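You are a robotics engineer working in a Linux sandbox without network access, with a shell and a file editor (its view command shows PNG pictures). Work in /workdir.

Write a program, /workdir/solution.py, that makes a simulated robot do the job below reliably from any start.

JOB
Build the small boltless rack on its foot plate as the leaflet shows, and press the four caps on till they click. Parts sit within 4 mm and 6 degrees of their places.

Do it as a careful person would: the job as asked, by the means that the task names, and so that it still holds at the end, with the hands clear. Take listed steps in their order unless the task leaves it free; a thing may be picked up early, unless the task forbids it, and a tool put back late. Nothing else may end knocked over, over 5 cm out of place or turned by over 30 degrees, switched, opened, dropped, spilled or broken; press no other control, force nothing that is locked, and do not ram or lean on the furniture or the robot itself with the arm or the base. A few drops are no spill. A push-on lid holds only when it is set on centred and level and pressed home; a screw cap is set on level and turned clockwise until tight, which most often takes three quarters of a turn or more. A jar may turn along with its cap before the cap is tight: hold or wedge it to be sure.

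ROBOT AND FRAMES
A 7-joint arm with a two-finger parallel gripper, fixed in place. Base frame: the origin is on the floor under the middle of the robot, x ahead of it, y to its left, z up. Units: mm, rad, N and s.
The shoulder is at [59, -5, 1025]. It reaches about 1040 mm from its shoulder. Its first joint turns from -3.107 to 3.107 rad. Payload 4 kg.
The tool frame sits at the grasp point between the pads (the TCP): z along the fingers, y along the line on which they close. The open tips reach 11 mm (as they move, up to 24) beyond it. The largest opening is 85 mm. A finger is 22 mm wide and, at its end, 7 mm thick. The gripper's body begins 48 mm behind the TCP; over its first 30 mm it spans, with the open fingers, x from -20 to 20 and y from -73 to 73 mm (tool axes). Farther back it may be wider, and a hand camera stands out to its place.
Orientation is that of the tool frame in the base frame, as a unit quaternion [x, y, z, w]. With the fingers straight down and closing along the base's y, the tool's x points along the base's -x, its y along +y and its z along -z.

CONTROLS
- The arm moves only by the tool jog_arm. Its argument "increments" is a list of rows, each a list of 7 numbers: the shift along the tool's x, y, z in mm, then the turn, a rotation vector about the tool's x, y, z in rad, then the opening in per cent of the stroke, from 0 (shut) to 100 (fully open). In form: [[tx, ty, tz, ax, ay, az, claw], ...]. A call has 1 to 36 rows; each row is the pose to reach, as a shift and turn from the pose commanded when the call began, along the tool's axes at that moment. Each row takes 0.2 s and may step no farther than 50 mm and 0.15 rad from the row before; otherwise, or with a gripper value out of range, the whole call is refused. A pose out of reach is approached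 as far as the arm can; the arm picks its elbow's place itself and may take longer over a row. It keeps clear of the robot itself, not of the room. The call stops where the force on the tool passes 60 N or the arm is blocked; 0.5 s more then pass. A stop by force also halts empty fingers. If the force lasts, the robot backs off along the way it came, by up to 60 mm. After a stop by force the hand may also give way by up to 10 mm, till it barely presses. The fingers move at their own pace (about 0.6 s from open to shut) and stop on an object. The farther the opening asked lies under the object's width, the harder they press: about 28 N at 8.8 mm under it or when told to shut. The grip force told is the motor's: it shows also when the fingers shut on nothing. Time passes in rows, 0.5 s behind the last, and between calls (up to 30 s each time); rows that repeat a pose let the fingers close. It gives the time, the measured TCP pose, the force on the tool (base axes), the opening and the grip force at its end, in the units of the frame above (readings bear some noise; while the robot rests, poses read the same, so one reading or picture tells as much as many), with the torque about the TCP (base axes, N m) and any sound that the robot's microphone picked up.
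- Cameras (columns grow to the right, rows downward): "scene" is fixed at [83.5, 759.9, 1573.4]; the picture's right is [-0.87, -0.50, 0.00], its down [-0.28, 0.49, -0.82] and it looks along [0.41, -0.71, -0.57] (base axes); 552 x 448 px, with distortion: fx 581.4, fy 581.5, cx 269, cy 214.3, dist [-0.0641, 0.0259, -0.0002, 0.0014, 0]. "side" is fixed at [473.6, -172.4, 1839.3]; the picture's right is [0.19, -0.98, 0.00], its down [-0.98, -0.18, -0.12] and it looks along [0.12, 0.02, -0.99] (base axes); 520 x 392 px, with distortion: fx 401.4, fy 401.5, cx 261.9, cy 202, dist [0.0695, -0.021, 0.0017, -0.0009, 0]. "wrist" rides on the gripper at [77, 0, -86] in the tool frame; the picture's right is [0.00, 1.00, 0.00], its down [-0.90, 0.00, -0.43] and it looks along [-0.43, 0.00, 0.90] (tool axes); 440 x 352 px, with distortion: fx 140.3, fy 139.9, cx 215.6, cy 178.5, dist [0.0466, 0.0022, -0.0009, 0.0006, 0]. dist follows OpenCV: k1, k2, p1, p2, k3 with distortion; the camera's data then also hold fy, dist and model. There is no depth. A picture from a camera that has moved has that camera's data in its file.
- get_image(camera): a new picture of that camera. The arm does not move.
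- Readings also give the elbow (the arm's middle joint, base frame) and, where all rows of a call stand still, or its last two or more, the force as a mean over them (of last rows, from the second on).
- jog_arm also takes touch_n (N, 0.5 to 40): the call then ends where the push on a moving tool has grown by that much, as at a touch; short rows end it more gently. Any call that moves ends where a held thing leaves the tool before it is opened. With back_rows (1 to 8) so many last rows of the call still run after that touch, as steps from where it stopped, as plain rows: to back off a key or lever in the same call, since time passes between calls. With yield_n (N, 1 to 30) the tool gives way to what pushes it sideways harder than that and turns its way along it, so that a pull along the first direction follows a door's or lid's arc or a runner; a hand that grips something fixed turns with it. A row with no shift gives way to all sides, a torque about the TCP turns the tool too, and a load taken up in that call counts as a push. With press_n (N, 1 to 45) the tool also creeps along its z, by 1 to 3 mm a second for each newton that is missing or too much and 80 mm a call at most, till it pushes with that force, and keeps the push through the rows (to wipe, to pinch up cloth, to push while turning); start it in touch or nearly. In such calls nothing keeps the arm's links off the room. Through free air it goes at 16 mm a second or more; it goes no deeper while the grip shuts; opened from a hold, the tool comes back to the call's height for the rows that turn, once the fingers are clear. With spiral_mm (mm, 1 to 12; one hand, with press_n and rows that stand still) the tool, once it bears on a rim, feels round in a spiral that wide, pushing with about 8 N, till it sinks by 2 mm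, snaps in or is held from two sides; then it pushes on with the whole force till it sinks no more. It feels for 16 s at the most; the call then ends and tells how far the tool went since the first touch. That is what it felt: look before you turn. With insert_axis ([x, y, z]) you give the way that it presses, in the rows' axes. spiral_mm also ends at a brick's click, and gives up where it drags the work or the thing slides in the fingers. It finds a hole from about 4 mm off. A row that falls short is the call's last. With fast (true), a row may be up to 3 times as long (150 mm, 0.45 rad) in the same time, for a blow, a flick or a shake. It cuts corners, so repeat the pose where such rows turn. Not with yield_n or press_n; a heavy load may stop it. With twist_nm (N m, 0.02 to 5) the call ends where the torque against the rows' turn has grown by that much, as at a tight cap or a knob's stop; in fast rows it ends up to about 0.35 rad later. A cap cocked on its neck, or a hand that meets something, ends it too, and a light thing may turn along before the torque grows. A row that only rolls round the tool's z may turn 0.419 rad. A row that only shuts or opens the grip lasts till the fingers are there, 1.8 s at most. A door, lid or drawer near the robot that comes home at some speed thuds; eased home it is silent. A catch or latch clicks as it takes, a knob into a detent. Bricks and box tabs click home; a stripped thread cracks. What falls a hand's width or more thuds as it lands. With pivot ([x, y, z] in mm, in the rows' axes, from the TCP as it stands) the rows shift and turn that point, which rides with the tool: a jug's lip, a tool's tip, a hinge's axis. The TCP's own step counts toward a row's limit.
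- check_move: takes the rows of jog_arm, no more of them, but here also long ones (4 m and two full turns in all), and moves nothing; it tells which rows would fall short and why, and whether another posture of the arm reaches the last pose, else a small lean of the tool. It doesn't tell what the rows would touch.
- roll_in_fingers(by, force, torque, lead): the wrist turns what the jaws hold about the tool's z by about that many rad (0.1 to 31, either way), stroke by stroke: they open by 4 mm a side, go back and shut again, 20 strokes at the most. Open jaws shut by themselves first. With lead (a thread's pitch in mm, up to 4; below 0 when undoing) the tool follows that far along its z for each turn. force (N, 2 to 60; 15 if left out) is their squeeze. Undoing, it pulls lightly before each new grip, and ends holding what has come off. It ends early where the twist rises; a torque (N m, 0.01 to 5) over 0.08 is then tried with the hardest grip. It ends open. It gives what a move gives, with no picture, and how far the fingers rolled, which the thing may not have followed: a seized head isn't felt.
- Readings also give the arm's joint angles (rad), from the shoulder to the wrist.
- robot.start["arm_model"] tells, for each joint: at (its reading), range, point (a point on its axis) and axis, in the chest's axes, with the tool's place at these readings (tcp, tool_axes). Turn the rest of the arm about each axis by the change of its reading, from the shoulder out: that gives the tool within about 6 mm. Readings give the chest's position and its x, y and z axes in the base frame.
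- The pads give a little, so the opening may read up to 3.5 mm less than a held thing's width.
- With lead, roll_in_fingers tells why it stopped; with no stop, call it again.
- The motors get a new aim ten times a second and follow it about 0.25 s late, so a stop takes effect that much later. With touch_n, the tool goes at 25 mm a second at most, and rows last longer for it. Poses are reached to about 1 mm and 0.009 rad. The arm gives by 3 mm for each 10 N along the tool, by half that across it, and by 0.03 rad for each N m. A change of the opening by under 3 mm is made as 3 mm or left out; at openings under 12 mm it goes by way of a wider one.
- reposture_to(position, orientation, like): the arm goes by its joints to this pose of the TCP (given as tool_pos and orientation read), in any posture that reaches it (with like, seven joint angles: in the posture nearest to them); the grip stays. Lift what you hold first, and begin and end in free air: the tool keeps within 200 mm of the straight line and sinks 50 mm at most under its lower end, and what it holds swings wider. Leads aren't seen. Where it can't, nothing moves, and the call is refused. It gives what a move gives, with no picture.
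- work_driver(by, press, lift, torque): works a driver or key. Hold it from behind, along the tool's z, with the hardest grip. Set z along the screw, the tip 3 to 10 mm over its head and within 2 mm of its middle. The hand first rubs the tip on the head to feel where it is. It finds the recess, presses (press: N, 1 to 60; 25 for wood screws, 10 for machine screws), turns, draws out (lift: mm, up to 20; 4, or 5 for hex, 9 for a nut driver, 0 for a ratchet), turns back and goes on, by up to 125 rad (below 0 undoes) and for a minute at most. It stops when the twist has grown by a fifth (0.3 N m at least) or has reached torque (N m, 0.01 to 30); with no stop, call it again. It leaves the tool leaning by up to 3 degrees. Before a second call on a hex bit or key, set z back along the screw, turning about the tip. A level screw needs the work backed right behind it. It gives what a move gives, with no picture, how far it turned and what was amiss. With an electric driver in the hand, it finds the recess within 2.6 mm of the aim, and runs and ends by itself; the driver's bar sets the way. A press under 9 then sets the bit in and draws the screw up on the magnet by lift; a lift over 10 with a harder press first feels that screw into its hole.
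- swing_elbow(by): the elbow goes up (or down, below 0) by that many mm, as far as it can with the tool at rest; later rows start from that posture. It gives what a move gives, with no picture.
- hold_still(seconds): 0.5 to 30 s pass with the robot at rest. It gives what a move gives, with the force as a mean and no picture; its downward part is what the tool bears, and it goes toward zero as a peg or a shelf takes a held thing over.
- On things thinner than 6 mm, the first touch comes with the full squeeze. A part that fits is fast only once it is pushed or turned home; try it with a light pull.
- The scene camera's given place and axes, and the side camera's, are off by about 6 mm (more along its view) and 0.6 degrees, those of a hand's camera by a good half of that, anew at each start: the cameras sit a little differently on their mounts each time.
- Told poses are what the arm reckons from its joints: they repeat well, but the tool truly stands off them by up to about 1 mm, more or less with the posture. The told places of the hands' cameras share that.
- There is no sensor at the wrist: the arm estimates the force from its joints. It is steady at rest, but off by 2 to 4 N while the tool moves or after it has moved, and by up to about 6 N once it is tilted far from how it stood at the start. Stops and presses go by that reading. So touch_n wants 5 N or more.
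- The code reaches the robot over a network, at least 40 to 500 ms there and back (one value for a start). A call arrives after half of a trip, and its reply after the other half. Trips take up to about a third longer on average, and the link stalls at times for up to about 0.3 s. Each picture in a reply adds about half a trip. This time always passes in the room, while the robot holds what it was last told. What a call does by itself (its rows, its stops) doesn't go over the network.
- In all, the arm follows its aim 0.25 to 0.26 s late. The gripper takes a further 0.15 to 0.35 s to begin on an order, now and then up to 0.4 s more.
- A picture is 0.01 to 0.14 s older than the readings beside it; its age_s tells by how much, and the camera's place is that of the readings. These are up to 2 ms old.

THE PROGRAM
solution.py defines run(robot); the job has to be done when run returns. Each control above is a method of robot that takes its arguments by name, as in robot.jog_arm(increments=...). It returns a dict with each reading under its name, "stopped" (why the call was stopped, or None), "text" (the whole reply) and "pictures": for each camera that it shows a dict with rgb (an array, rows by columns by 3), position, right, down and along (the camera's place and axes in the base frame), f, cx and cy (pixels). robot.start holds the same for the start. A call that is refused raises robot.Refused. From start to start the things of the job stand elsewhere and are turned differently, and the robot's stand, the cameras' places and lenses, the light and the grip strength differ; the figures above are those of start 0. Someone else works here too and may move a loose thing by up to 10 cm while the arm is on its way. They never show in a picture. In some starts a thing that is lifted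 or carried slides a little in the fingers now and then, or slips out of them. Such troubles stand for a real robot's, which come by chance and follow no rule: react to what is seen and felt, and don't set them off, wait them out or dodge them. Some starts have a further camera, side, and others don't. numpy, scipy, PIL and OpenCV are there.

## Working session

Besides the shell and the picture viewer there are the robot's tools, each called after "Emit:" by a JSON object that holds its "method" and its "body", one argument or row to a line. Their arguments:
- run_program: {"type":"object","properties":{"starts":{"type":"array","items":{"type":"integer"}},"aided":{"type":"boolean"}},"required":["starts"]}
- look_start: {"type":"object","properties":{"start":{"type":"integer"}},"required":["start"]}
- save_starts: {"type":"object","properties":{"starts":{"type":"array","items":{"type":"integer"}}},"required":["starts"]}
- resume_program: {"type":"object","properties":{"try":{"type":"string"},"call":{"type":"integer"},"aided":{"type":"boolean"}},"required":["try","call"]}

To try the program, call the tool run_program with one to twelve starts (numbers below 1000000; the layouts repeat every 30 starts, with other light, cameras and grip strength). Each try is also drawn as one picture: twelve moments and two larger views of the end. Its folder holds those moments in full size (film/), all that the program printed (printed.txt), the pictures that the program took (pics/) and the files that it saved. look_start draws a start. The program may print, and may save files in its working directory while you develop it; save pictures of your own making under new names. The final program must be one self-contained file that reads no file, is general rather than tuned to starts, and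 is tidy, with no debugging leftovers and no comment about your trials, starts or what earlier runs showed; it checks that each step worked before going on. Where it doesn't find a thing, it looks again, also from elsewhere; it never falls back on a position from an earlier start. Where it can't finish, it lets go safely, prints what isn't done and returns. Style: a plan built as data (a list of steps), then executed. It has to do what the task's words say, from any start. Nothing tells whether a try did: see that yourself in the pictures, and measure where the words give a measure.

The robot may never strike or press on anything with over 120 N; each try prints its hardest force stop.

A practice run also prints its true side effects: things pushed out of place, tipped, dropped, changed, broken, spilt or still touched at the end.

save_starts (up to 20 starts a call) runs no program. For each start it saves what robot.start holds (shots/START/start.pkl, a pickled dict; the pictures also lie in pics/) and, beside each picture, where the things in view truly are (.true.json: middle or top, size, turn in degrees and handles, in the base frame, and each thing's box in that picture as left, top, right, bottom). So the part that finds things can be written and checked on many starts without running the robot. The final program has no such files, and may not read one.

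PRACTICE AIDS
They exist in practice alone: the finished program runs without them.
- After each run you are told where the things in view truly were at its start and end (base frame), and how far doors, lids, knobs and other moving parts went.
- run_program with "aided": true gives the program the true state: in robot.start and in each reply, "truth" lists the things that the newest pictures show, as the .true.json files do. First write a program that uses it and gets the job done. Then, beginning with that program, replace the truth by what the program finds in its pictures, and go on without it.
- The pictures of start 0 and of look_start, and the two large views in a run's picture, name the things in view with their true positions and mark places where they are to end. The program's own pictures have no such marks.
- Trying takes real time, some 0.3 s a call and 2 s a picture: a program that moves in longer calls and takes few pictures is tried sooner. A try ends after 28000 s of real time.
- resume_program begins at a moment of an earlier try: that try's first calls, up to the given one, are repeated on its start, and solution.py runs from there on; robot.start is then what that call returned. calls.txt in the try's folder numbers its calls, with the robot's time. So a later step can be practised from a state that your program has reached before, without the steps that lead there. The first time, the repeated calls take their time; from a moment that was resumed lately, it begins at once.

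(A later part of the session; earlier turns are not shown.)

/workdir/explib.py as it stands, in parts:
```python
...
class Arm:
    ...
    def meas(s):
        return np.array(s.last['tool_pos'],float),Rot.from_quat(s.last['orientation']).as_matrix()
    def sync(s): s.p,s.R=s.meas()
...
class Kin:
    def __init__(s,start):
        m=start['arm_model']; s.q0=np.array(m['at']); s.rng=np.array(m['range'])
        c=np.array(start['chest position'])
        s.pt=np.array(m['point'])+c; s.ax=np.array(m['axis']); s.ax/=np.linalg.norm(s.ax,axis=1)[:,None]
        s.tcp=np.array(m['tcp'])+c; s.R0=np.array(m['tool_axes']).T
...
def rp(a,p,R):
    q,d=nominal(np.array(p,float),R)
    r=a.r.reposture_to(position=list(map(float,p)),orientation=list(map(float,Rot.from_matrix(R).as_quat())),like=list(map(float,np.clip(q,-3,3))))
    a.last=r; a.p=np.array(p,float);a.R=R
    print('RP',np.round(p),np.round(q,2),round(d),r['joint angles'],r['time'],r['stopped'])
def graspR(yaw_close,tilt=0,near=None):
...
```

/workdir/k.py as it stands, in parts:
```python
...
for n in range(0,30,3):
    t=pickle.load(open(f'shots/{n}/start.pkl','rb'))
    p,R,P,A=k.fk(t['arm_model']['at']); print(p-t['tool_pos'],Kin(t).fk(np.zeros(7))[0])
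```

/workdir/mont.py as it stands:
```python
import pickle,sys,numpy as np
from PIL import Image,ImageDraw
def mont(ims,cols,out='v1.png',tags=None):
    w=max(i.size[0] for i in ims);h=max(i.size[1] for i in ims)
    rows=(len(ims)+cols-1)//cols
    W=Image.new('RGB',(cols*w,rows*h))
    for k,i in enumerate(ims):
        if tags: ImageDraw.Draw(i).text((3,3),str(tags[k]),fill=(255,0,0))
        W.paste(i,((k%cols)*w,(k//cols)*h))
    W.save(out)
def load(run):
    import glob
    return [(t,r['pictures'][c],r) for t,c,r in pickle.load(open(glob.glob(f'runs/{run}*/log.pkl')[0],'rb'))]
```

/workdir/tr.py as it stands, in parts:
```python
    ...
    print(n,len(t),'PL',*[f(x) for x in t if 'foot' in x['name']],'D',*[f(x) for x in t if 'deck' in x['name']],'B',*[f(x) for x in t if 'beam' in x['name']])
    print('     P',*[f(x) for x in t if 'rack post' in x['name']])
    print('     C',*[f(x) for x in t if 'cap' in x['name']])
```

View /workdir/v1.png

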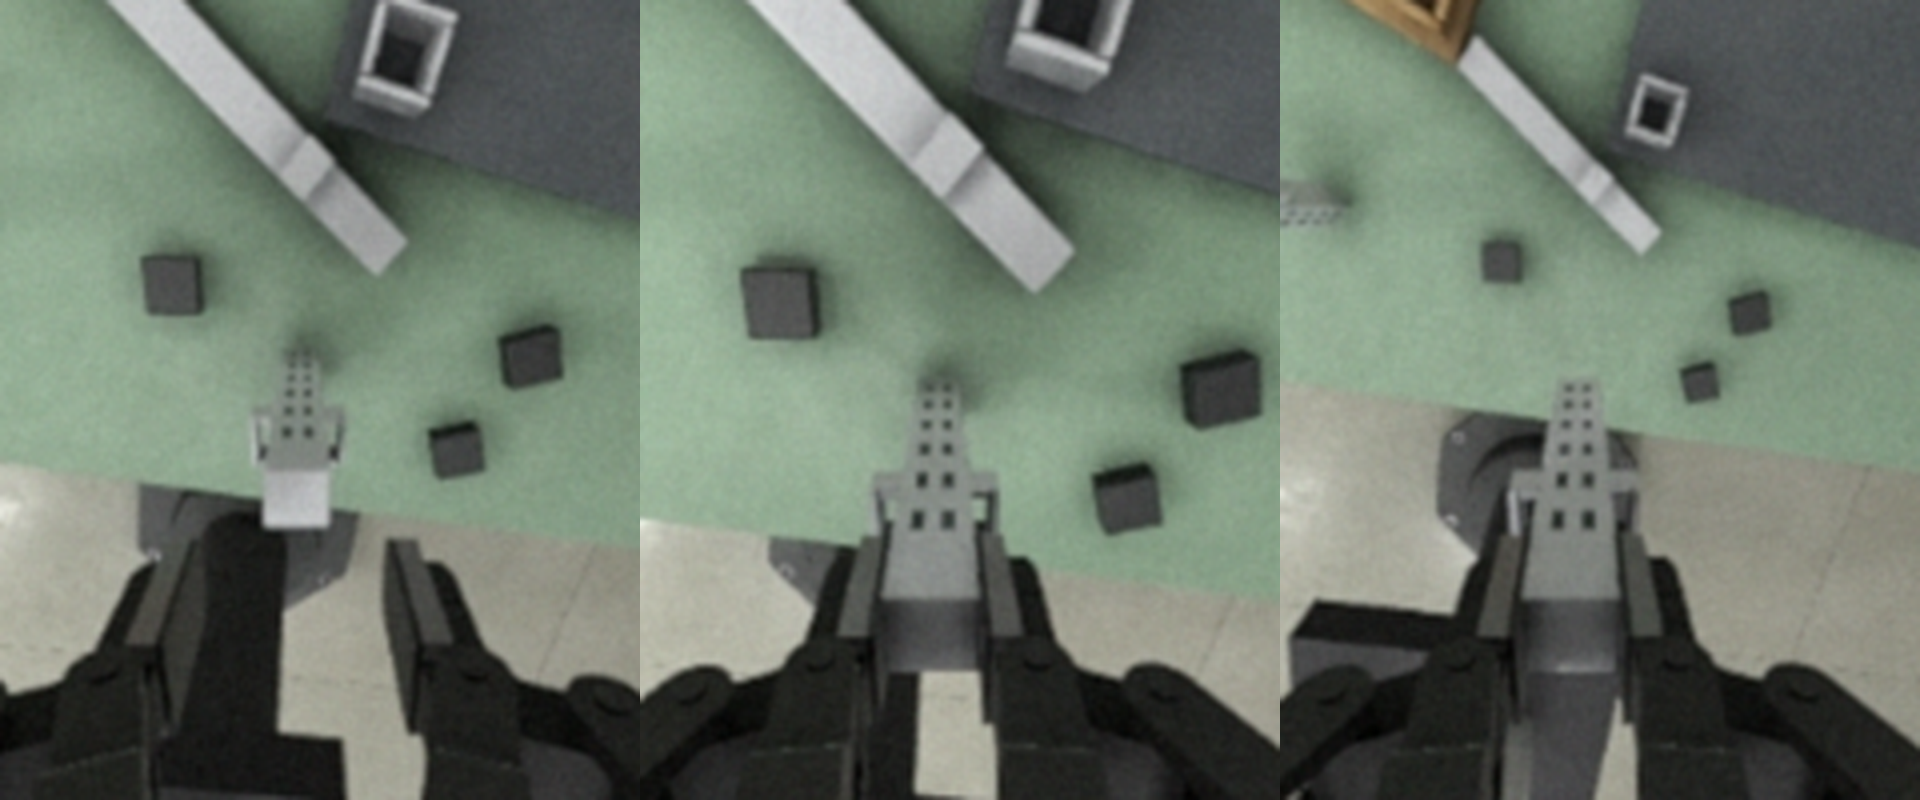

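```bash
mkdir -p /workdir/src && cd /workdir && cat > src/a_geometry.py <<'EOF'
"""Builds the small boltless rack: four posts, two beams, the deck and four caps.

Every part is a union of boxes. The parts are found by fitting those boxes to the
camera pictures, grips and paths are chosen against the same boxes, and each step
of the plan is checked in new pictures. Units: mm, rad, N.
"""
import itertools
import math

import cv2
import numpy as np
from scipy import ndimage
from scipy.spatial.transform import Rotation

# ---------------------------------------------------------------- geometry

X, Y, Z = np.eye(3)


def turn(axis, angle=1.0):
    """Rotation matrix of the rotation vector axis * angle."""
    return cv2.Rodrigues(np.asarray(axis, float) * angle)[0]


def rotvec(R):
    return Rotation.from_matrix(R).as_rotvec()


def pose(R=np.eye(3), t=(0, 0, 0)):
    T = np.eye(4)
    T[:3, :3], T[:3, 3] = R, t
    return T


def shift(t):
    return pose(t=t)


def inv(T):
    return pose(T[:3, :3].T, -T[:3, :3].T @ T[:3, 3])


def apply(T, points):
    return np.asarray(points, float) @ T[:3, :3].T + T[:3, 3]


def unit(v):
    return v / np.maximum(np.linalg.norm(v, axis=-1, keepdims=True), 1e-9)


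def wrap(angle):
    return (angle + np.pi) % (2 * np.pi) - np.pi


def gap(A, B):
    """Distance and angle between two poses."""
    return np.linalg.norm(A[:3, 3] - B[:3, 3]), np.linalg.norm(rotvec(A[:3, :3].T @ B[:3, :3]))


def spaced(low, high, step):
    return np.linspace(low, high, max(2, math.ceil((high - low) / step) + 1))


def centred(low, high, step):
    count = max(1, round((high - low) / step))
    return low + (np.arange(count) + 0.5) * (high - low) / count


class Boxes:
    """Oriented boxes, for sight lines and distances."""

    def __init__(self, groups):
        """groups: pairs of a pose and an array of (low corner, high corner) in that frame."""
        groups = [(T, np.asarray(b, float)) for T, b in groups] or [(np.eye(4), np.zeros((0, 2, 3)))]
        self.R = np.concatenate([np.tile(T[:3, :3], (len(b), 1, 1)) for T, b in groups])
        self.centre = np.concatenate([apply(T, b.mean(1)) for T, b in groups])
        self.half = np.concatenate([(b[:, 1] - b[:, 0]) / 2 for T, b in groups])

    def hide(self, eye, points):
        """Which points lie behind a box as seen from the eye."""
        if not len(points) or not len(self.R):
            return np.zeros(len(points), bool)
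        rays = (points - eye).astype(np.float32)
        origin = np.einsum('bij,bi->bj', self.R, eye - self.centre)
        near, far = 0.0, 1.0
        for k in range(3):
            rate = 1 / (rays @ self.R[:, :, k].T.astype(np.float32) + 1e-9)
            a = (-self.half[:, k] - origin[:, k]).astype(np.float32) * rate
            b = (self.half[:, k] - origin[:, k]).astype(np.float32) * rate
            near, far = np.maximum(near, np.minimum(a, b)), np.minimum(far, np.maximum(a, b))
        return (near < far).any(1)

    def distance(self, points, limit=60.0):
        """Signed distance of each point to the nearest box, cut off at the limit."""
        flat = points.reshape(-1, 3).astype(np.float32)
        result = np.full(len(flat), limit, np.float32)
        if not len(flat):
            return result.reshape(points.shape[:-1])
        extent = np.einsum('bij,bj->bi', np.abs(self.R), self.half) + limit
        low, high = self.centre - extent, self.centre + extent
        x, y, z = flat.T.copy()
        for b in np.flatnonzero((low < flat.max(0)).all(1) & (high > flat.min(0)).all(1)):
            near = np.flatnonzero((z < high[b, 2]) & (x > low[b, 0]) & (x < high[b, 0])
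                                  & (y > low[b, 1]) & (y < high[b, 1]))
            d = np.abs((flat[near] - self.centre[b]) @ self.R[b]) - self.half[b]
            d = np.linalg.norm(np.maximum(d, 0), axis=1) + np.minimum(d.max(1), 0)
            result[near] = np.minimum(result[near], d)
        return result.reshape(points.shape[:-1])


EOF
cat > src/b_parts.py <<'EOF'
# ---------------------------------------------------------------- the parts

TABLE = 740.0
GREEN, WHITE, DARK, BLUE, WOOD = range(5)
SOCKET_X, SOCKET_Y, SOCKET_FLOOR, SOCKET_TOP = 120.0, 60.0, 10.0, 42.0
POST_LENGTH, POCKET_TOP = 160.0, 114.0


def box(x, y, z):
    """A box from three ranges; a single number r stands for -r to r."""
    return np.array([r if np.ndim(r) else (-r, r) for r in (x, y, z)], float).T


def mirrored(b, axis):
    other = b[::-1].copy()
    other[:, axis] *= -1
    return [b, np.sort(other, axis=0)]


def sleeve(x, y, inner, outer, z):
    walls = mirrored(box((inner, outer), outer, z), 0) + mirrored(box(inner, (inner, outer), z), 1)
    return [wall + (x, y, 0) for wall in walls]


def skin(boxes, step):
    """Points on the faces of boxes, their edges included."""
    points = []
    for low, high in boxes:
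        grid = np.stack(np.meshgrid(*[spaced(a, b, step) for a, b in zip(low, high)]), -1).reshape(-1, 3)
        points.append(grid[(np.isclose(grid, low) | np.isclose(grid, high)).any(1)])
    return np.concatenate(points)


class Shape:
    """A rigid thing made of coloured boxes, with sample points on its edges and faces."""

    def __init__(self, name, coloured, solid, step):
        self.name = name
        self.boxes = np.array([b for colour, boxes in coloured for b in boxes])
        self.solid = np.array(solid)
        self.low, self.high = self.solid[:, 0].min(0), self.solid[:, 1].max(0)
        self.middle = (self.low + self.high) / 2
        self.corners = skin(self.solid, 1e3)
        self.points = skin(self.solid, 8)
        colours = [colour for colour, boxes in coloured for b in boxes]
        body = Boxes([(np.eye(4), self.boxes)])
        edges, faces = [], []
        for b, colour in zip(self.boxes, colours):
            pitch = step * (3 if (b[1] - b[0]).max() > 250 else 1)
            for i, j, k in ((0, 1, 2), (1, 2, 0), (2, 0, 1)):
                ei, ej, ek = np.eye(3)[[i, j, k]]
                for sj, sk in itertools.product((0, 1), repeat=2):
                    edges += [np.r_[s * ei + b[sj, j] * ej + b[sk, k] * ek, ei,
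                                    (2 * sj - 1) * ej, (2 * sk - 1) * ek, colour] for s in centred(*b[:, i], pitch)]
                for sk in (0, 1):
                    faces += [np.r_[s * ei + r * ej + b[sk, k] * ek, (2 * sk - 1) * ek, colour]
                              for s in centred(*b[:, i], 2 * pitch) for r in centred(*b[:, j], 2 * pitch)]
        edges, faces = np.array(edges), np.array(faces)
        p, n1, n2 = edges[:, :3], edges[:, 6:9], edges[:, 9:12]
        convex = np.all([body.distance(p + 0.2 * d) > 0 for d in (n1 + n2, n1 - n2, n2 - n1)], 0)
        self.edges = edges[convex]
        self.faces = faces[body.distance(faces[:, :3] + 0.2 * faces[:, 3:6]) > 0]


def make_shapes():
    sockets = [(i * SOCKET_X, j * SOCKET_Y) for i in (-1, 1) for j in (-1, 1)]
    slab, rise = box(145, 85, (0, SOCKET_FLOOR)), (SOCKET_FLOOR, SOCKET_TOP)
    walls = [wall for x, y in sockets for wall in sleeve(x, y, 11.2, 14.2, rise)]
    plate = Shape('foot plate', [(DARK, [slab]), (WHITE, walls)],
                  [slab] + [box(14.2, 14.2, rise) + (x, y, 0) for x, y in sockets], 4)

    shaft, pocket = box(10, 10, (0, POST_LENGTH)), (POCKET_TOP - 14, POCKET_TOP)
    loop = [box((16, 18), 10, pocket)] + mirrored(box((10, 16), (8, 10), pocket), 1)
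    post = Shape('post', [(WHITE, [shaft] + [b for wall in loop for b in mirrored(wall, 0)])],
                 [shaft, box(18, 10, pocket)], 3)

    bar = [box(101, 6, (0, 24))] + mirrored(box((101, 109), 6, (14.4, 24)), 0) + \
        mirrored(box((105.8, 109), 6, (2, 14.4)), 0)
    beam = Shape('beam', [(BLUE, bar)], [box(109, 6, (0, 24))], 3)

    sheet = [box(108.5, 70.5, (8, 11))] + mirrored(box(95, (66.5, 69.5), (0, 8)), 1)
    ribs = [box(1.5, 50, (11, 36)) + (x, 0, 0) for x in (-87, 0, 87)]
    deck = Shape('deck', [(WHITE, sheet + ribs)], sheet + ribs, 5)

    cap = Shape('cap', [(DARK, sleeve(0, 0, 11, 13.5, (0, 14)) + [box(13.5, 13.5, (14, 17))])],
                [box(13.5, 13.5, (0, 17))], 2.5)
    return plate, post, beam, deck, cap


PLATE, POST, BEAM, DECK, CAP = make_shapes()


class Part:
    """A thing of the job and what is known of where it is."""

    def __init__(self, shape, T):
        self.shape, self.T = shape, T

    @property
    def centre(self):
        return apply(self.T, self.shape.middle)


EOF
cat > dev.py <<'EOF'
import glob,pickle,sys,time,json,os
from PIL import Image,ImageDraw
for f in sorted(glob.glob('/workdir/src/*.py')): exec(compile(open(f).read(),f,'exec'))
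from mont import mont
S8=[0,2,3,5,12,14,17,22,25,26,27,28]
def rec(n,run='008'): return pickle.load(open(f'runs/{run}_start{n}/log.pkl','rb'))
def alltruth(L):
    out=[]
    for t,c,r in L:
        for x in r.get('truth',[]):
            if not any(x['name']==y['name'] and np.abs(np.subtract(x['centre'],y['centre'])).max()<4 for y in out): out.append(x)
    return out
NAMES={'rack foot plate':PLATE,'rack post':POST,'rack beam':BEAM,'rack deck':DECK,'post cap':CAP}
def tparts(T):
    out=[]
    for x in T:
        s=NAMES.get(x['name'])
        if s is None or x['tilt']>3: continue
        out.append(Part(s,pose(turn(Z,np.radians(x['yaw'])),(*x['centre'][:2],x['foot_top_z'][0]))))
    return out
EOF
python - <<'EOF'
exec(open('/workdir/dev.py').read())
for s in (PLATE,POST,BEAM,DECK,CAP): print(s.name,len(s.edges),len(s.faces),len(s.points))
for n in range(0,40,4):
    s=pickle.load(open(f'shots/{n}/start.pkl','rb')); print(n,s['chest position'],s['tool_pos'],s['joint angles'][6],list(s['pictures']), np.round(s['pictures']['scene']['position']), np.round(s['pictures']['side']['position']))
for n in (5,22,27):
    L=rec(n); print(L[12][2]['reading']['text'][:600].replace('\n',' | '))
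T=alltruth(rec(14)); print([x for x in T if x['name'] not in NAMES])
EOF
```

```text
foot plate 492 758 2258
post 356 410 324
beam 388 468 294
deck 646 968 1722
cap 152 208 82
0 [0.1, -0.0, 1024.8] [397.6, -231.0, 1107.6] -2.426 ['scene', 'wrist', 'side'] [  84.  760. 1573.] [ 474. -172. 1839.]
4 [-0.1, 0.0, 1024.8] [473.9, 5.2, 1016.4] 2.421 ['scene', 'wrist', 'side'] [  76.  652. 1450.] [  -4. -150. 2260.]
8 [-0.0, -0.1, 1024.7] [355.4, 237.1, 1107.0] 2.423 ['scene', 'wrist', 'side'] [ 250. -806. 1534.] [ 275. -174. 1870.]
12 [-0.1, 0.0, 1024.8] [508.6, -110.7, 1005.3] -2.573 ['scene', 'wrist', 'side'] [ 183.  531. 1490.] [ 189. -570. 2212.]
16 [-0.0, -0.0, 1024.7] [480.0, 254.4, 1017.6] 2.421 ['scene', 'wrist', 'side'] [ 174. -958. 1969.] [ 462.  -37. 1960.]
20 [0.2, 0.1, 1024.7] [437.5, -32.6, 1068.2] 2.442 ['scene', 'wrist', 'side'] [ -39.  646. 1905.] [ 107.  -89. 2245.]
24 [0.1, 0.0, 1024.7] [218.1, -405.3, 1050.0] -1.927 ['scene', 'wrist', 'side'] [ 191.  450. 1610.] [ 269. -471. 1861.]
28 [-0.1, 0.1, 1024.8] [448.8, 138.7, 1072.7] 2.466 ['scene', 'wrist', 'side'] [-141.  424. 1546.] [ 391.   20. 1870.]
32 [0.2, 0.0, 1024.8] [480.0, -127.4, 1031.5] -2.534 ['scene', 'wrist', 'side'] [ 224.  513. 1602.] [ 321. -101. 1899.]
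36 [0.1, -0.2, 1024.9] [438.9, 296.1, 1083.7] 2.447 ['scene', 'wrist', 'side'] [ 214. -892. 1912.] [ 520.  -52. 1894.]
time: 36.8 | tool_pos: [648.5, 277.4, 999.6] | orientation: [0.985, 0.089, 0.15, -0.015] | wrist_force: [-1.3, -0.7, 1.1] | wrist_torque: [0.18, -0.13, 0.02] | width: 85.2 | grip_force: 0.0 | joint angles: [3.06, -1.073, 1.578, 1.159, 1.349, 1.574, -0.916] | elbow: [427.1, -18.1, 1231.1] | out of reach, approached as far as the arm can: row 6 (row 6: joint 1 at its end (1 is at the shoulder); short by 18.0 mm and 0.07 rad) | joints allow a turn about the tool's z of: [2.094, -3.84] | chest position: [-0.0, -0.1, 1024.9] | chest axes: [[1.0, 0.0, 0.0], [0.0, 1.0, 0.0], [0.0, 0.0, 1.0]]
time: 44.3 | tool_pos: [647.7, 278.0, 1000.0] | orientation: [0.985, 0.09, 0.15, -0.015] | wrist_force: [-0.8, 0.9, 0.2] | wrist_torque: [-0.24, -0.25, 0.03] | width: 85.1 | grip_force: 0.0 | joint angles: [3.06, -1.075, 1.574, 1.161, 1.349, 1.574, -0.916] | elbow: [426.8, -19.1, 1230.9] | out of reach, approached as far as the arm can: row 6 (row 6: joint 1 at its end (1 is at the shoulder); short by 18.0 mm and 0.07 rad) | joints allow a turn about the tool's z of: [2.094, -3.84] | chest position: [0.0, -0.1, 1024.9] | chest axes: [[1.0, 0.0, 0.0], [0.0, 1.0, 0.0], [0.0, 0.0, 1.0]]
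time: 43.5 | tool_pos: [648.1, 278.1, 1000.2] | orientation: [0.984, 0.091, 0.149, -0.016] | wrist_force: [1.2, 0.9, -0.2] | wrist_torque: [-0.02, 0.02, -0.16] | width: 85.2 | grip_force: 0.1 | joint angles: [3.061, -1.075, 1.573, 1.154, 1.349, 1.578, -0.909] | elbow: [426.9, -18.1, 1230.0] | out of reach, approached as far as the arm can: row 6 (row 6: joint 1 at its end (1 is at the shoulder); short by 18.0 mm and 0.07 rad) | joints allow a turn about the tool's z of: [2.094, -3.84] | chest position: [-0.1, 0.1, 1024.6] | chest axes: [[1.0, 0.0, 0.0], [0.0, 1.0, 0.0], [0.0, 0.0, 1.0]]
[{'name': 'post holder', 'centre': [673.0, 130.0, 760.0], 'size': [130.0, 120.0, 40.0], 'yaw': -90.0, 'tilt': 0, 'foot_top_z': [740.0, 780.0]}, {'name': 'rack leaflet', 'centre': [914.0, -63.0, 873.0], 'size': [420.0, 193.0, 265.0], 'yaw': -84.0, 'tilt': 0, 'foot_top_z': [740.0, 1005.0]}]
```

```bash
cd /workdir && python - <<'EOF'
exec(open('/workdir/dev.py').read())
for n in range(0,30):
    s=pickle.load(open(f'shots/{n}/start.pkl','rb')); print(n,np.round(s['joint angles'],1).tolist(),end='; ')
print()
print(s['arm_model'])
for n in (0,5):
  for t,c,r in rec(n): print(n,t,r['reading']['joint angles'],r['reading']['time'])
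EOF
```

```text
0 [-0.2, 0.2, 0.5, 1.4, -0.1, 1.5, -2.4]; 1 [-0.4, 0.3, -1.0, 1.7, 0.3, 1.3, 2.5]; 2 [-0.3, 0.3, -0.9, 1.8, 0.2, 1.2, 2.5]; 3 [0.2, 0.3, 0.7, 1.6, -0.2, 1.3, -2.7]; 4 [-0.8, 0.7, -1.5, 1.6, 0.7, 1.5, 2.4]; 5 [0.1, 0.4, -0.6, 1.4, 0.2, 1.4, 2.5]; 6 [-0.9, 0.3, -0.0, 1.6, 0.0, 1.3, -2.2]; 7 [-0.0, 0.3, -0.6, 1.6, 0.2, 1.4, 2.6]; 8 [0.5, 0.2, -0.3, 1.5, 0.0, 1.5, 2.4]; 9 [-0.8, 0.7, -1.7, 1.5, 0.7, 1.7, 2.3]; 10 [-0.8, 0.8, -1.7, 1.6, 0.8, 1.7, 2.3]; 11 [0.1, 0.5, 0.7, 1.4, -0.3, 1.4, -2.6]; 12 [0.3, 0.5, 0.8, 1.5, -0.3, 1.3, -2.6]; 13 [1.0, 0.6, 1.8, 1.6, -0.6, 1.6, -2.3]; 14 [-0.5, 0.7, -1.1, 1.4, 0.6, 1.4, 2.6]; 15 [0.8, 0.7, 1.5, 1.6, -0.7, 1.5, -2.4]; 16 [0.3, 0.5, -0.5, 1.3, 0.2, 1.3, 2.4]; 17 [-0.9, 0.3, 0.0, 1.5, -0.0, 1.4, -2.3]; 18 [2.1, -0.6, 1.4, 1.6, 0.6, 1.7, 2.5]; 19 [2.2, -0.8, 1.4, 1.5, 0.8, 1.7, 2.4]; 20 [2.1, -0.7, 1.4, 1.6, 0.7, 1.7, 2.4]; 21 [-0.0, 0.3, -0.7, 1.6, 0.2, 1.4, 2.5]; 22 [1.0, 0.6, 1.8, 1.6, -0.5, 1.7, -2.3]; 23 [-0.4, 0.3, -1.0, 1.5, 0.2, 1.5, 2.5]; 24 [-1.2, 0.3, 0.1, 1.5, -0.0, 1.4, -1.9]; 25 [-0.1, 0.5, 0.7, 1.3, -0.3, 1.4, -2.4]; 26 [-0.0, 0.2, 0.5, 1.5, -0.1, 1.4, -2.6]; 27 [0.4, 0.5, -0.3, 1.4, 0.1, 1.3, 2.5]; 28 [-0.3, 0.4, -1.0, 1.5, 0.3, 1.5, 2.5]; 29 [-0.5, 0.6, -1.1, 1.4, 0.5, 1.5, 2.5]; 
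{'at': [-0.52238, 0.58346, -1.14162, 1.41581, 0.52831, 1.47271, 2.53753], 'range': [[-3.05433, 3.05433], [-2.19911, 2.19911], [-3.05433, 3.05433], [0.03491, 2.53073], [-3.05433, 3.05433], [-2.04204, 2.04204], [-3.05433, 3.05433]], 'point': [[60.0, 0.0, -128.4], [57.3, -4.7, 0.0], [154.6, -68.0, 175.6], [252.2, -121.1, 354.3], [420.1, 1.3, 337.2], [506.8, 61.3, 326.8], [506.8, 61.4, 159.4]], 'axis': [[0.0, 0.0, 1.0], [0.499, 0.8666, 0.0], [-0.4775, 0.2749, -0.8345], [-0.45, 0.7392, 0.501], [-0.8193, -0.565, 0.0977], [-0.5678, 0.8232, -0.0008], [-0.0007, 0.0005, 1.0]], 'slides': [False, False, False, False, False, False, False], 'tcp': [506.9, 61.3, 17.3], 'tool_axes': [[-1.0, 0.0002, -0.0007], [0.0002, 1.0, -0.0005], [0.0007, -0.0005, -1.0]]}
0 A [0.105, 0.098, -1.101, 2.047, 0.527, 0.742, -0.963] 9.4
0 A [-0.597, 0.086, -1.035, 2.051, -0.251, 0.674, 0.721] 12.2
0 A [-0.532, 0.075, -0.948, 2.047, 0.48, 0.728, -0.918] 15.1
0 A [-0.927, 0.042, -0.553, 2.058, -0.351, 0.698, 0.815] 17.8
0 A [-0.908, 0.04, -0.529, 2.061, 0.421, 0.705, -0.867] 20.6
0 A [-1.237, 0.021, -0.091, 2.072, -0.377, 0.7, 0.836] 23.3
0 scene [-1.237, 0.021, -0.091, 2.072, -0.377, 0.7, 0.836] 23.3
0 side [-1.237, 0.021, -0.091, 2.072, -0.377, 0.7, 0.836] 23.3
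0 B [-0.609, 0.752, 0.471, 0.984, -0.14, 1.225, -0.651] 26.2
0 B [-0.696, 0.74, -0.124, 0.963, -0.129, 1.23, 0.803] 29.9
0 B [0.065, 0.737, 0.326, 0.983, -0.024, 1.218, -0.716] 32.5
0 B [-0.03, 0.754, -0.276, 0.96, -0.016, 1.225, 0.745] 36.1
0 B [0.742, 0.73, 0.195, 0.986, 0.075, 1.211, -0.77] 38.6
0 B [0.654, 0.771, -0.405, 0.955, 0.093, 1.229, 0.684] 42.2
0 plate [0.037, 0.869, 0.456, 0.817, -0.342, 1.513, -1.454] 49.5
0 plate [-0.227, 0.496, 0.033, 1.707, -0.045, 0.433, 0.044] 53.0
0 plate [-0.49, 0.878, -0.344, 0.801, 0.262, 1.492, 1.499] 56.4
5 A [0.833, 0.031, -0.319, 2.065, 0.398, 0.707, -0.848] 7.2
5 A [0.475, 0.016, 0.094, 2.082, -0.394, 0.696, 0.855] 10.0
5 A [0.401, 0.021, 0.028, 2.073, 0.382, 0.702, -0.836] 12.9
5 A [0.087, 0.007, 0.48, 2.087, -0.394, 0.705, 0.859] 15.6
5 A [-0.031, 0.012, 0.37, 2.084, 0.37, 0.695, -0.819] 18.5
5 A [0.524, -0.269, 1.468, 2.101, 0.127, 0.656, 0.351] 20.9
5 scene [0.524, -0.269, 1.468, 2.101, 0.127, 0.656, 0.351] 20.9
5 side [0.524, -0.269, 1.468, 2.101, 0.127, 0.656, 0.351] 20.9
5 B [2.056, -0.784, 2.58, 0.981, 0.642, 1.311, -1.03] 24.1
5 B [2.058, -0.927, 2.028, 0.998, 0.686, 1.321, 0.405] 27.9
5 B [2.747, -0.803, 2.468, 0.986, 0.728, 1.337, -1.072] 30.5
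5 B [2.775, -0.956, 1.944, 1.004, 0.764, 1.346, 0.36] 34.3
5 B [3.06, -1.073, 1.578, 1.159, 1.349, 1.574, -0.916] 36.8
5 B [3.06, -0.941, 1.651, 1.391, 0.81, 1.333, 0.459] 40.2
5 plate [2.335, -0.668, 2.354, 1.384, 0.471, 1.279, -1.634] 47.8
5 plate [1.676, -0.677, 1.909, 1.965, 0.949, 0.574, -0.38] 51.3
5 plate [1.991, -1.049, 1.716, 1.169, 1.03, 1.646, 1.372] 54.8
```

```bash
cd /workdir && python - <<'EOF'
exec(open('/workdir/dev.py').read())
def proj(p,P):
    R=np.array([p['right'],p['down'],p['along']]); c=(P-p['position'])@R.T
    uv,_=cv2.projectPoints(c,np.zeros(3),np.zeros(3),np.array([[p['f'],0,p['cx']],[0,p['fy'],p['cy']],[0,0,1]]),np.array(p['dist'],float))
    return uv[:,0],c[:,2]
np.set_printoptions(precision=2,suppress=True,linewidth=200)
for n in S8:
    L=rec(n); parts=tparts(alltruth(L)); B=Boxes([(p.T,p.shape.boxes) for p in parts])
    st={}
    gs=[]
    for t,c,r in L:
        if c!='wrist': continue
        p=r['pictures'][c]; im=cv2.GaussianBlur(p['rgb'].astype(np.float32),(0,0),0.7); eye=np.array(p['position'])
        s=im.sum(2)+1; gr=(im[...,1]-np.maximum(im[...,0],im[...,2]))/s
        m=gr>0.025
        if m.mean()<0.03: continue
        g=np.median(im[m],0); gs.append(g)
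        l=np.log(im+4)-np.log(g+4)
        def feat(x): return np.c_[x.mean(1),x[:,1]-(x[:,0]+x[:,2])/2,x[:,2]-x[:,0]]
        st.setdefault('table',[]).append(feat(l[cv2.erode(m.astype('u1'),np.ones((3,3)))>0][::20]))
        for q in parts:
            F=q.shape.faces; ok=Boxes([(np.eye(4),q.shape.boxes)])
            d=np.linalg.norm(F[:,None,:3]-q.shape.edges[None,:,:3],axis=2).min(1)
            F=F[d>(4.4 if q.shape in(BEAM,POST,CAP) else 7)]
            P=apply(q.T,F[:,:3]+0.3*F[:,3:6]); N=F[:,3:6]@q.T[:3,:3].T
            uv,z=proj(p,P); k=(z>30)&(z<420)&((unit(eye-P)*N).sum(1)>0.6)&(uv[:,0]>2)&(uv[:,0]<437)&(uv[:,1]>2)&(uv[:,1]<190)
            k[k]=~B.hide(eye,P[k])
            u=np.round(uv[k]).astype(int)
            st.setdefault(q.shape.name+str(int(F[0,6])),[]).append(feat(l[u[:,1],u[:,0]]))
    print(n,'table rgb',np.median(gs,0),'std',np.std(gs,0))
    if n in (0,5,14,22,28):
      for k,v in st.items():
        v=np.concatenate(v); print('   %-12s'%k,len(v),*[np.percentile(v[:,i],[5,50,95]) for i in range(3)])
EOF
```

```text
0 table rgb [141.13 168.09 134.66] std [16.87 19.04 16.3 ]
   table        33945 [-0.25  0.    0.18] [-0.03  0.    0.02] [-0.01  0.    0.02]
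   foot plate2  660 [-0.59 -0.31 -0.03] [-0.17 -0.16 -0.14] [0.02 0.07 0.09]
   post1        149 [-0.35  0.05  0.38] [-0.17 -0.14 -0.11] [-0.    0.02  0.03]
   beam3        64 [-1.04 -0.77 -0.61] [-0.06 -0.04 -0.02] [0.41 0.7  0.82]
   deck1        922 [-0.01  0.24  0.36] [-0.15 -0.14 -0.13] [0.05 0.06 0.07]
   cap2         212 [-1.6  -0.88 -0.35] [-0.16 -0.13  0.02] [-0.03  0.    0.02]
2 table rgb [127.27 148.22 119.96] std [7.93 8.79 7.62]
3 table rgb [122.53 147.19 122.59] std [6.46 7.24 6.69]
5 table rgb [152.88 171.35 137.97] std [15.41 16.9  14.2 ]
   table        37738 [-0.19  0.    0.25] [-0.02  0.    0.01] [-0.02  0.    0.01]
   foot plate2  272 [-0.53 -0.21  0.05] [-0.16 -0.15 -0.15] [0.02 0.05 0.07]
   post1        66 [-0.29  0.03  0.4 ] [-0.16 -0.13 -0.1 ] [0.   0.02 0.08]Traceback (most recent call last):
  File "<stdin>", line 33, in <module>
    return _quantile_unchecked(
        a, q, axis, out, overwrite_input, method, keepdims, weights)
    return _ureduce(a,
                    func=_quantile_ureduce_func,
    ...<5 lines>...
                    overwrite_input=overwrite_input,
                    method=method)
    r = func(a, **kwargs)
    result = _quantile(arr,
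                       quantiles=q,
    ...<2 lines>...
                       out=out,
                       weights=wgt)
    slices_having_nans = np.isnan(arr[-1, ...])
                                  ~~~^^^^^^^^^
IndexError: index -1 is out of bounds for axis 0 with size 0
```

```bash
cd /workdir && python - <<'EOF'
exec(open('/workdir/dev.py').read())
ims=[]
for n,i in ((5,2),(17,15),(25,10),(28,14),(12,15)):
    t,c,r=rec(n)[i]; p=r['pictures'][c]
    im=cv2.GaussianBlur(p['rgb'].astype(np.float32),(0,0),0.7)[:220]
    l=np.log(im+4); G=l[...,1]-(l[...,0]+l[...,2])/2; m=G>np.percentile(G,90)-0.04
    l=l-np.median(l[m],0)
    Lm=l.mean(2);G=l[...,1]-(l[...,0]+l[...,2])/2;B=l[...,2]-l[...,0]
    f=lambda x,a,b:Image.fromarray(np.clip((x-a)/(b-a)*255,0,255).astype('u1')).convert('RGB')
    ims+=[Image.fromarray(p['rgb'][:220]),f(Lm,-1.2,0.5),f(G,-0.25,0.05),f(B,-0.25,0.25)]
mont(ims,4,'v1.png')
EOF
```

```text
(no output)
```

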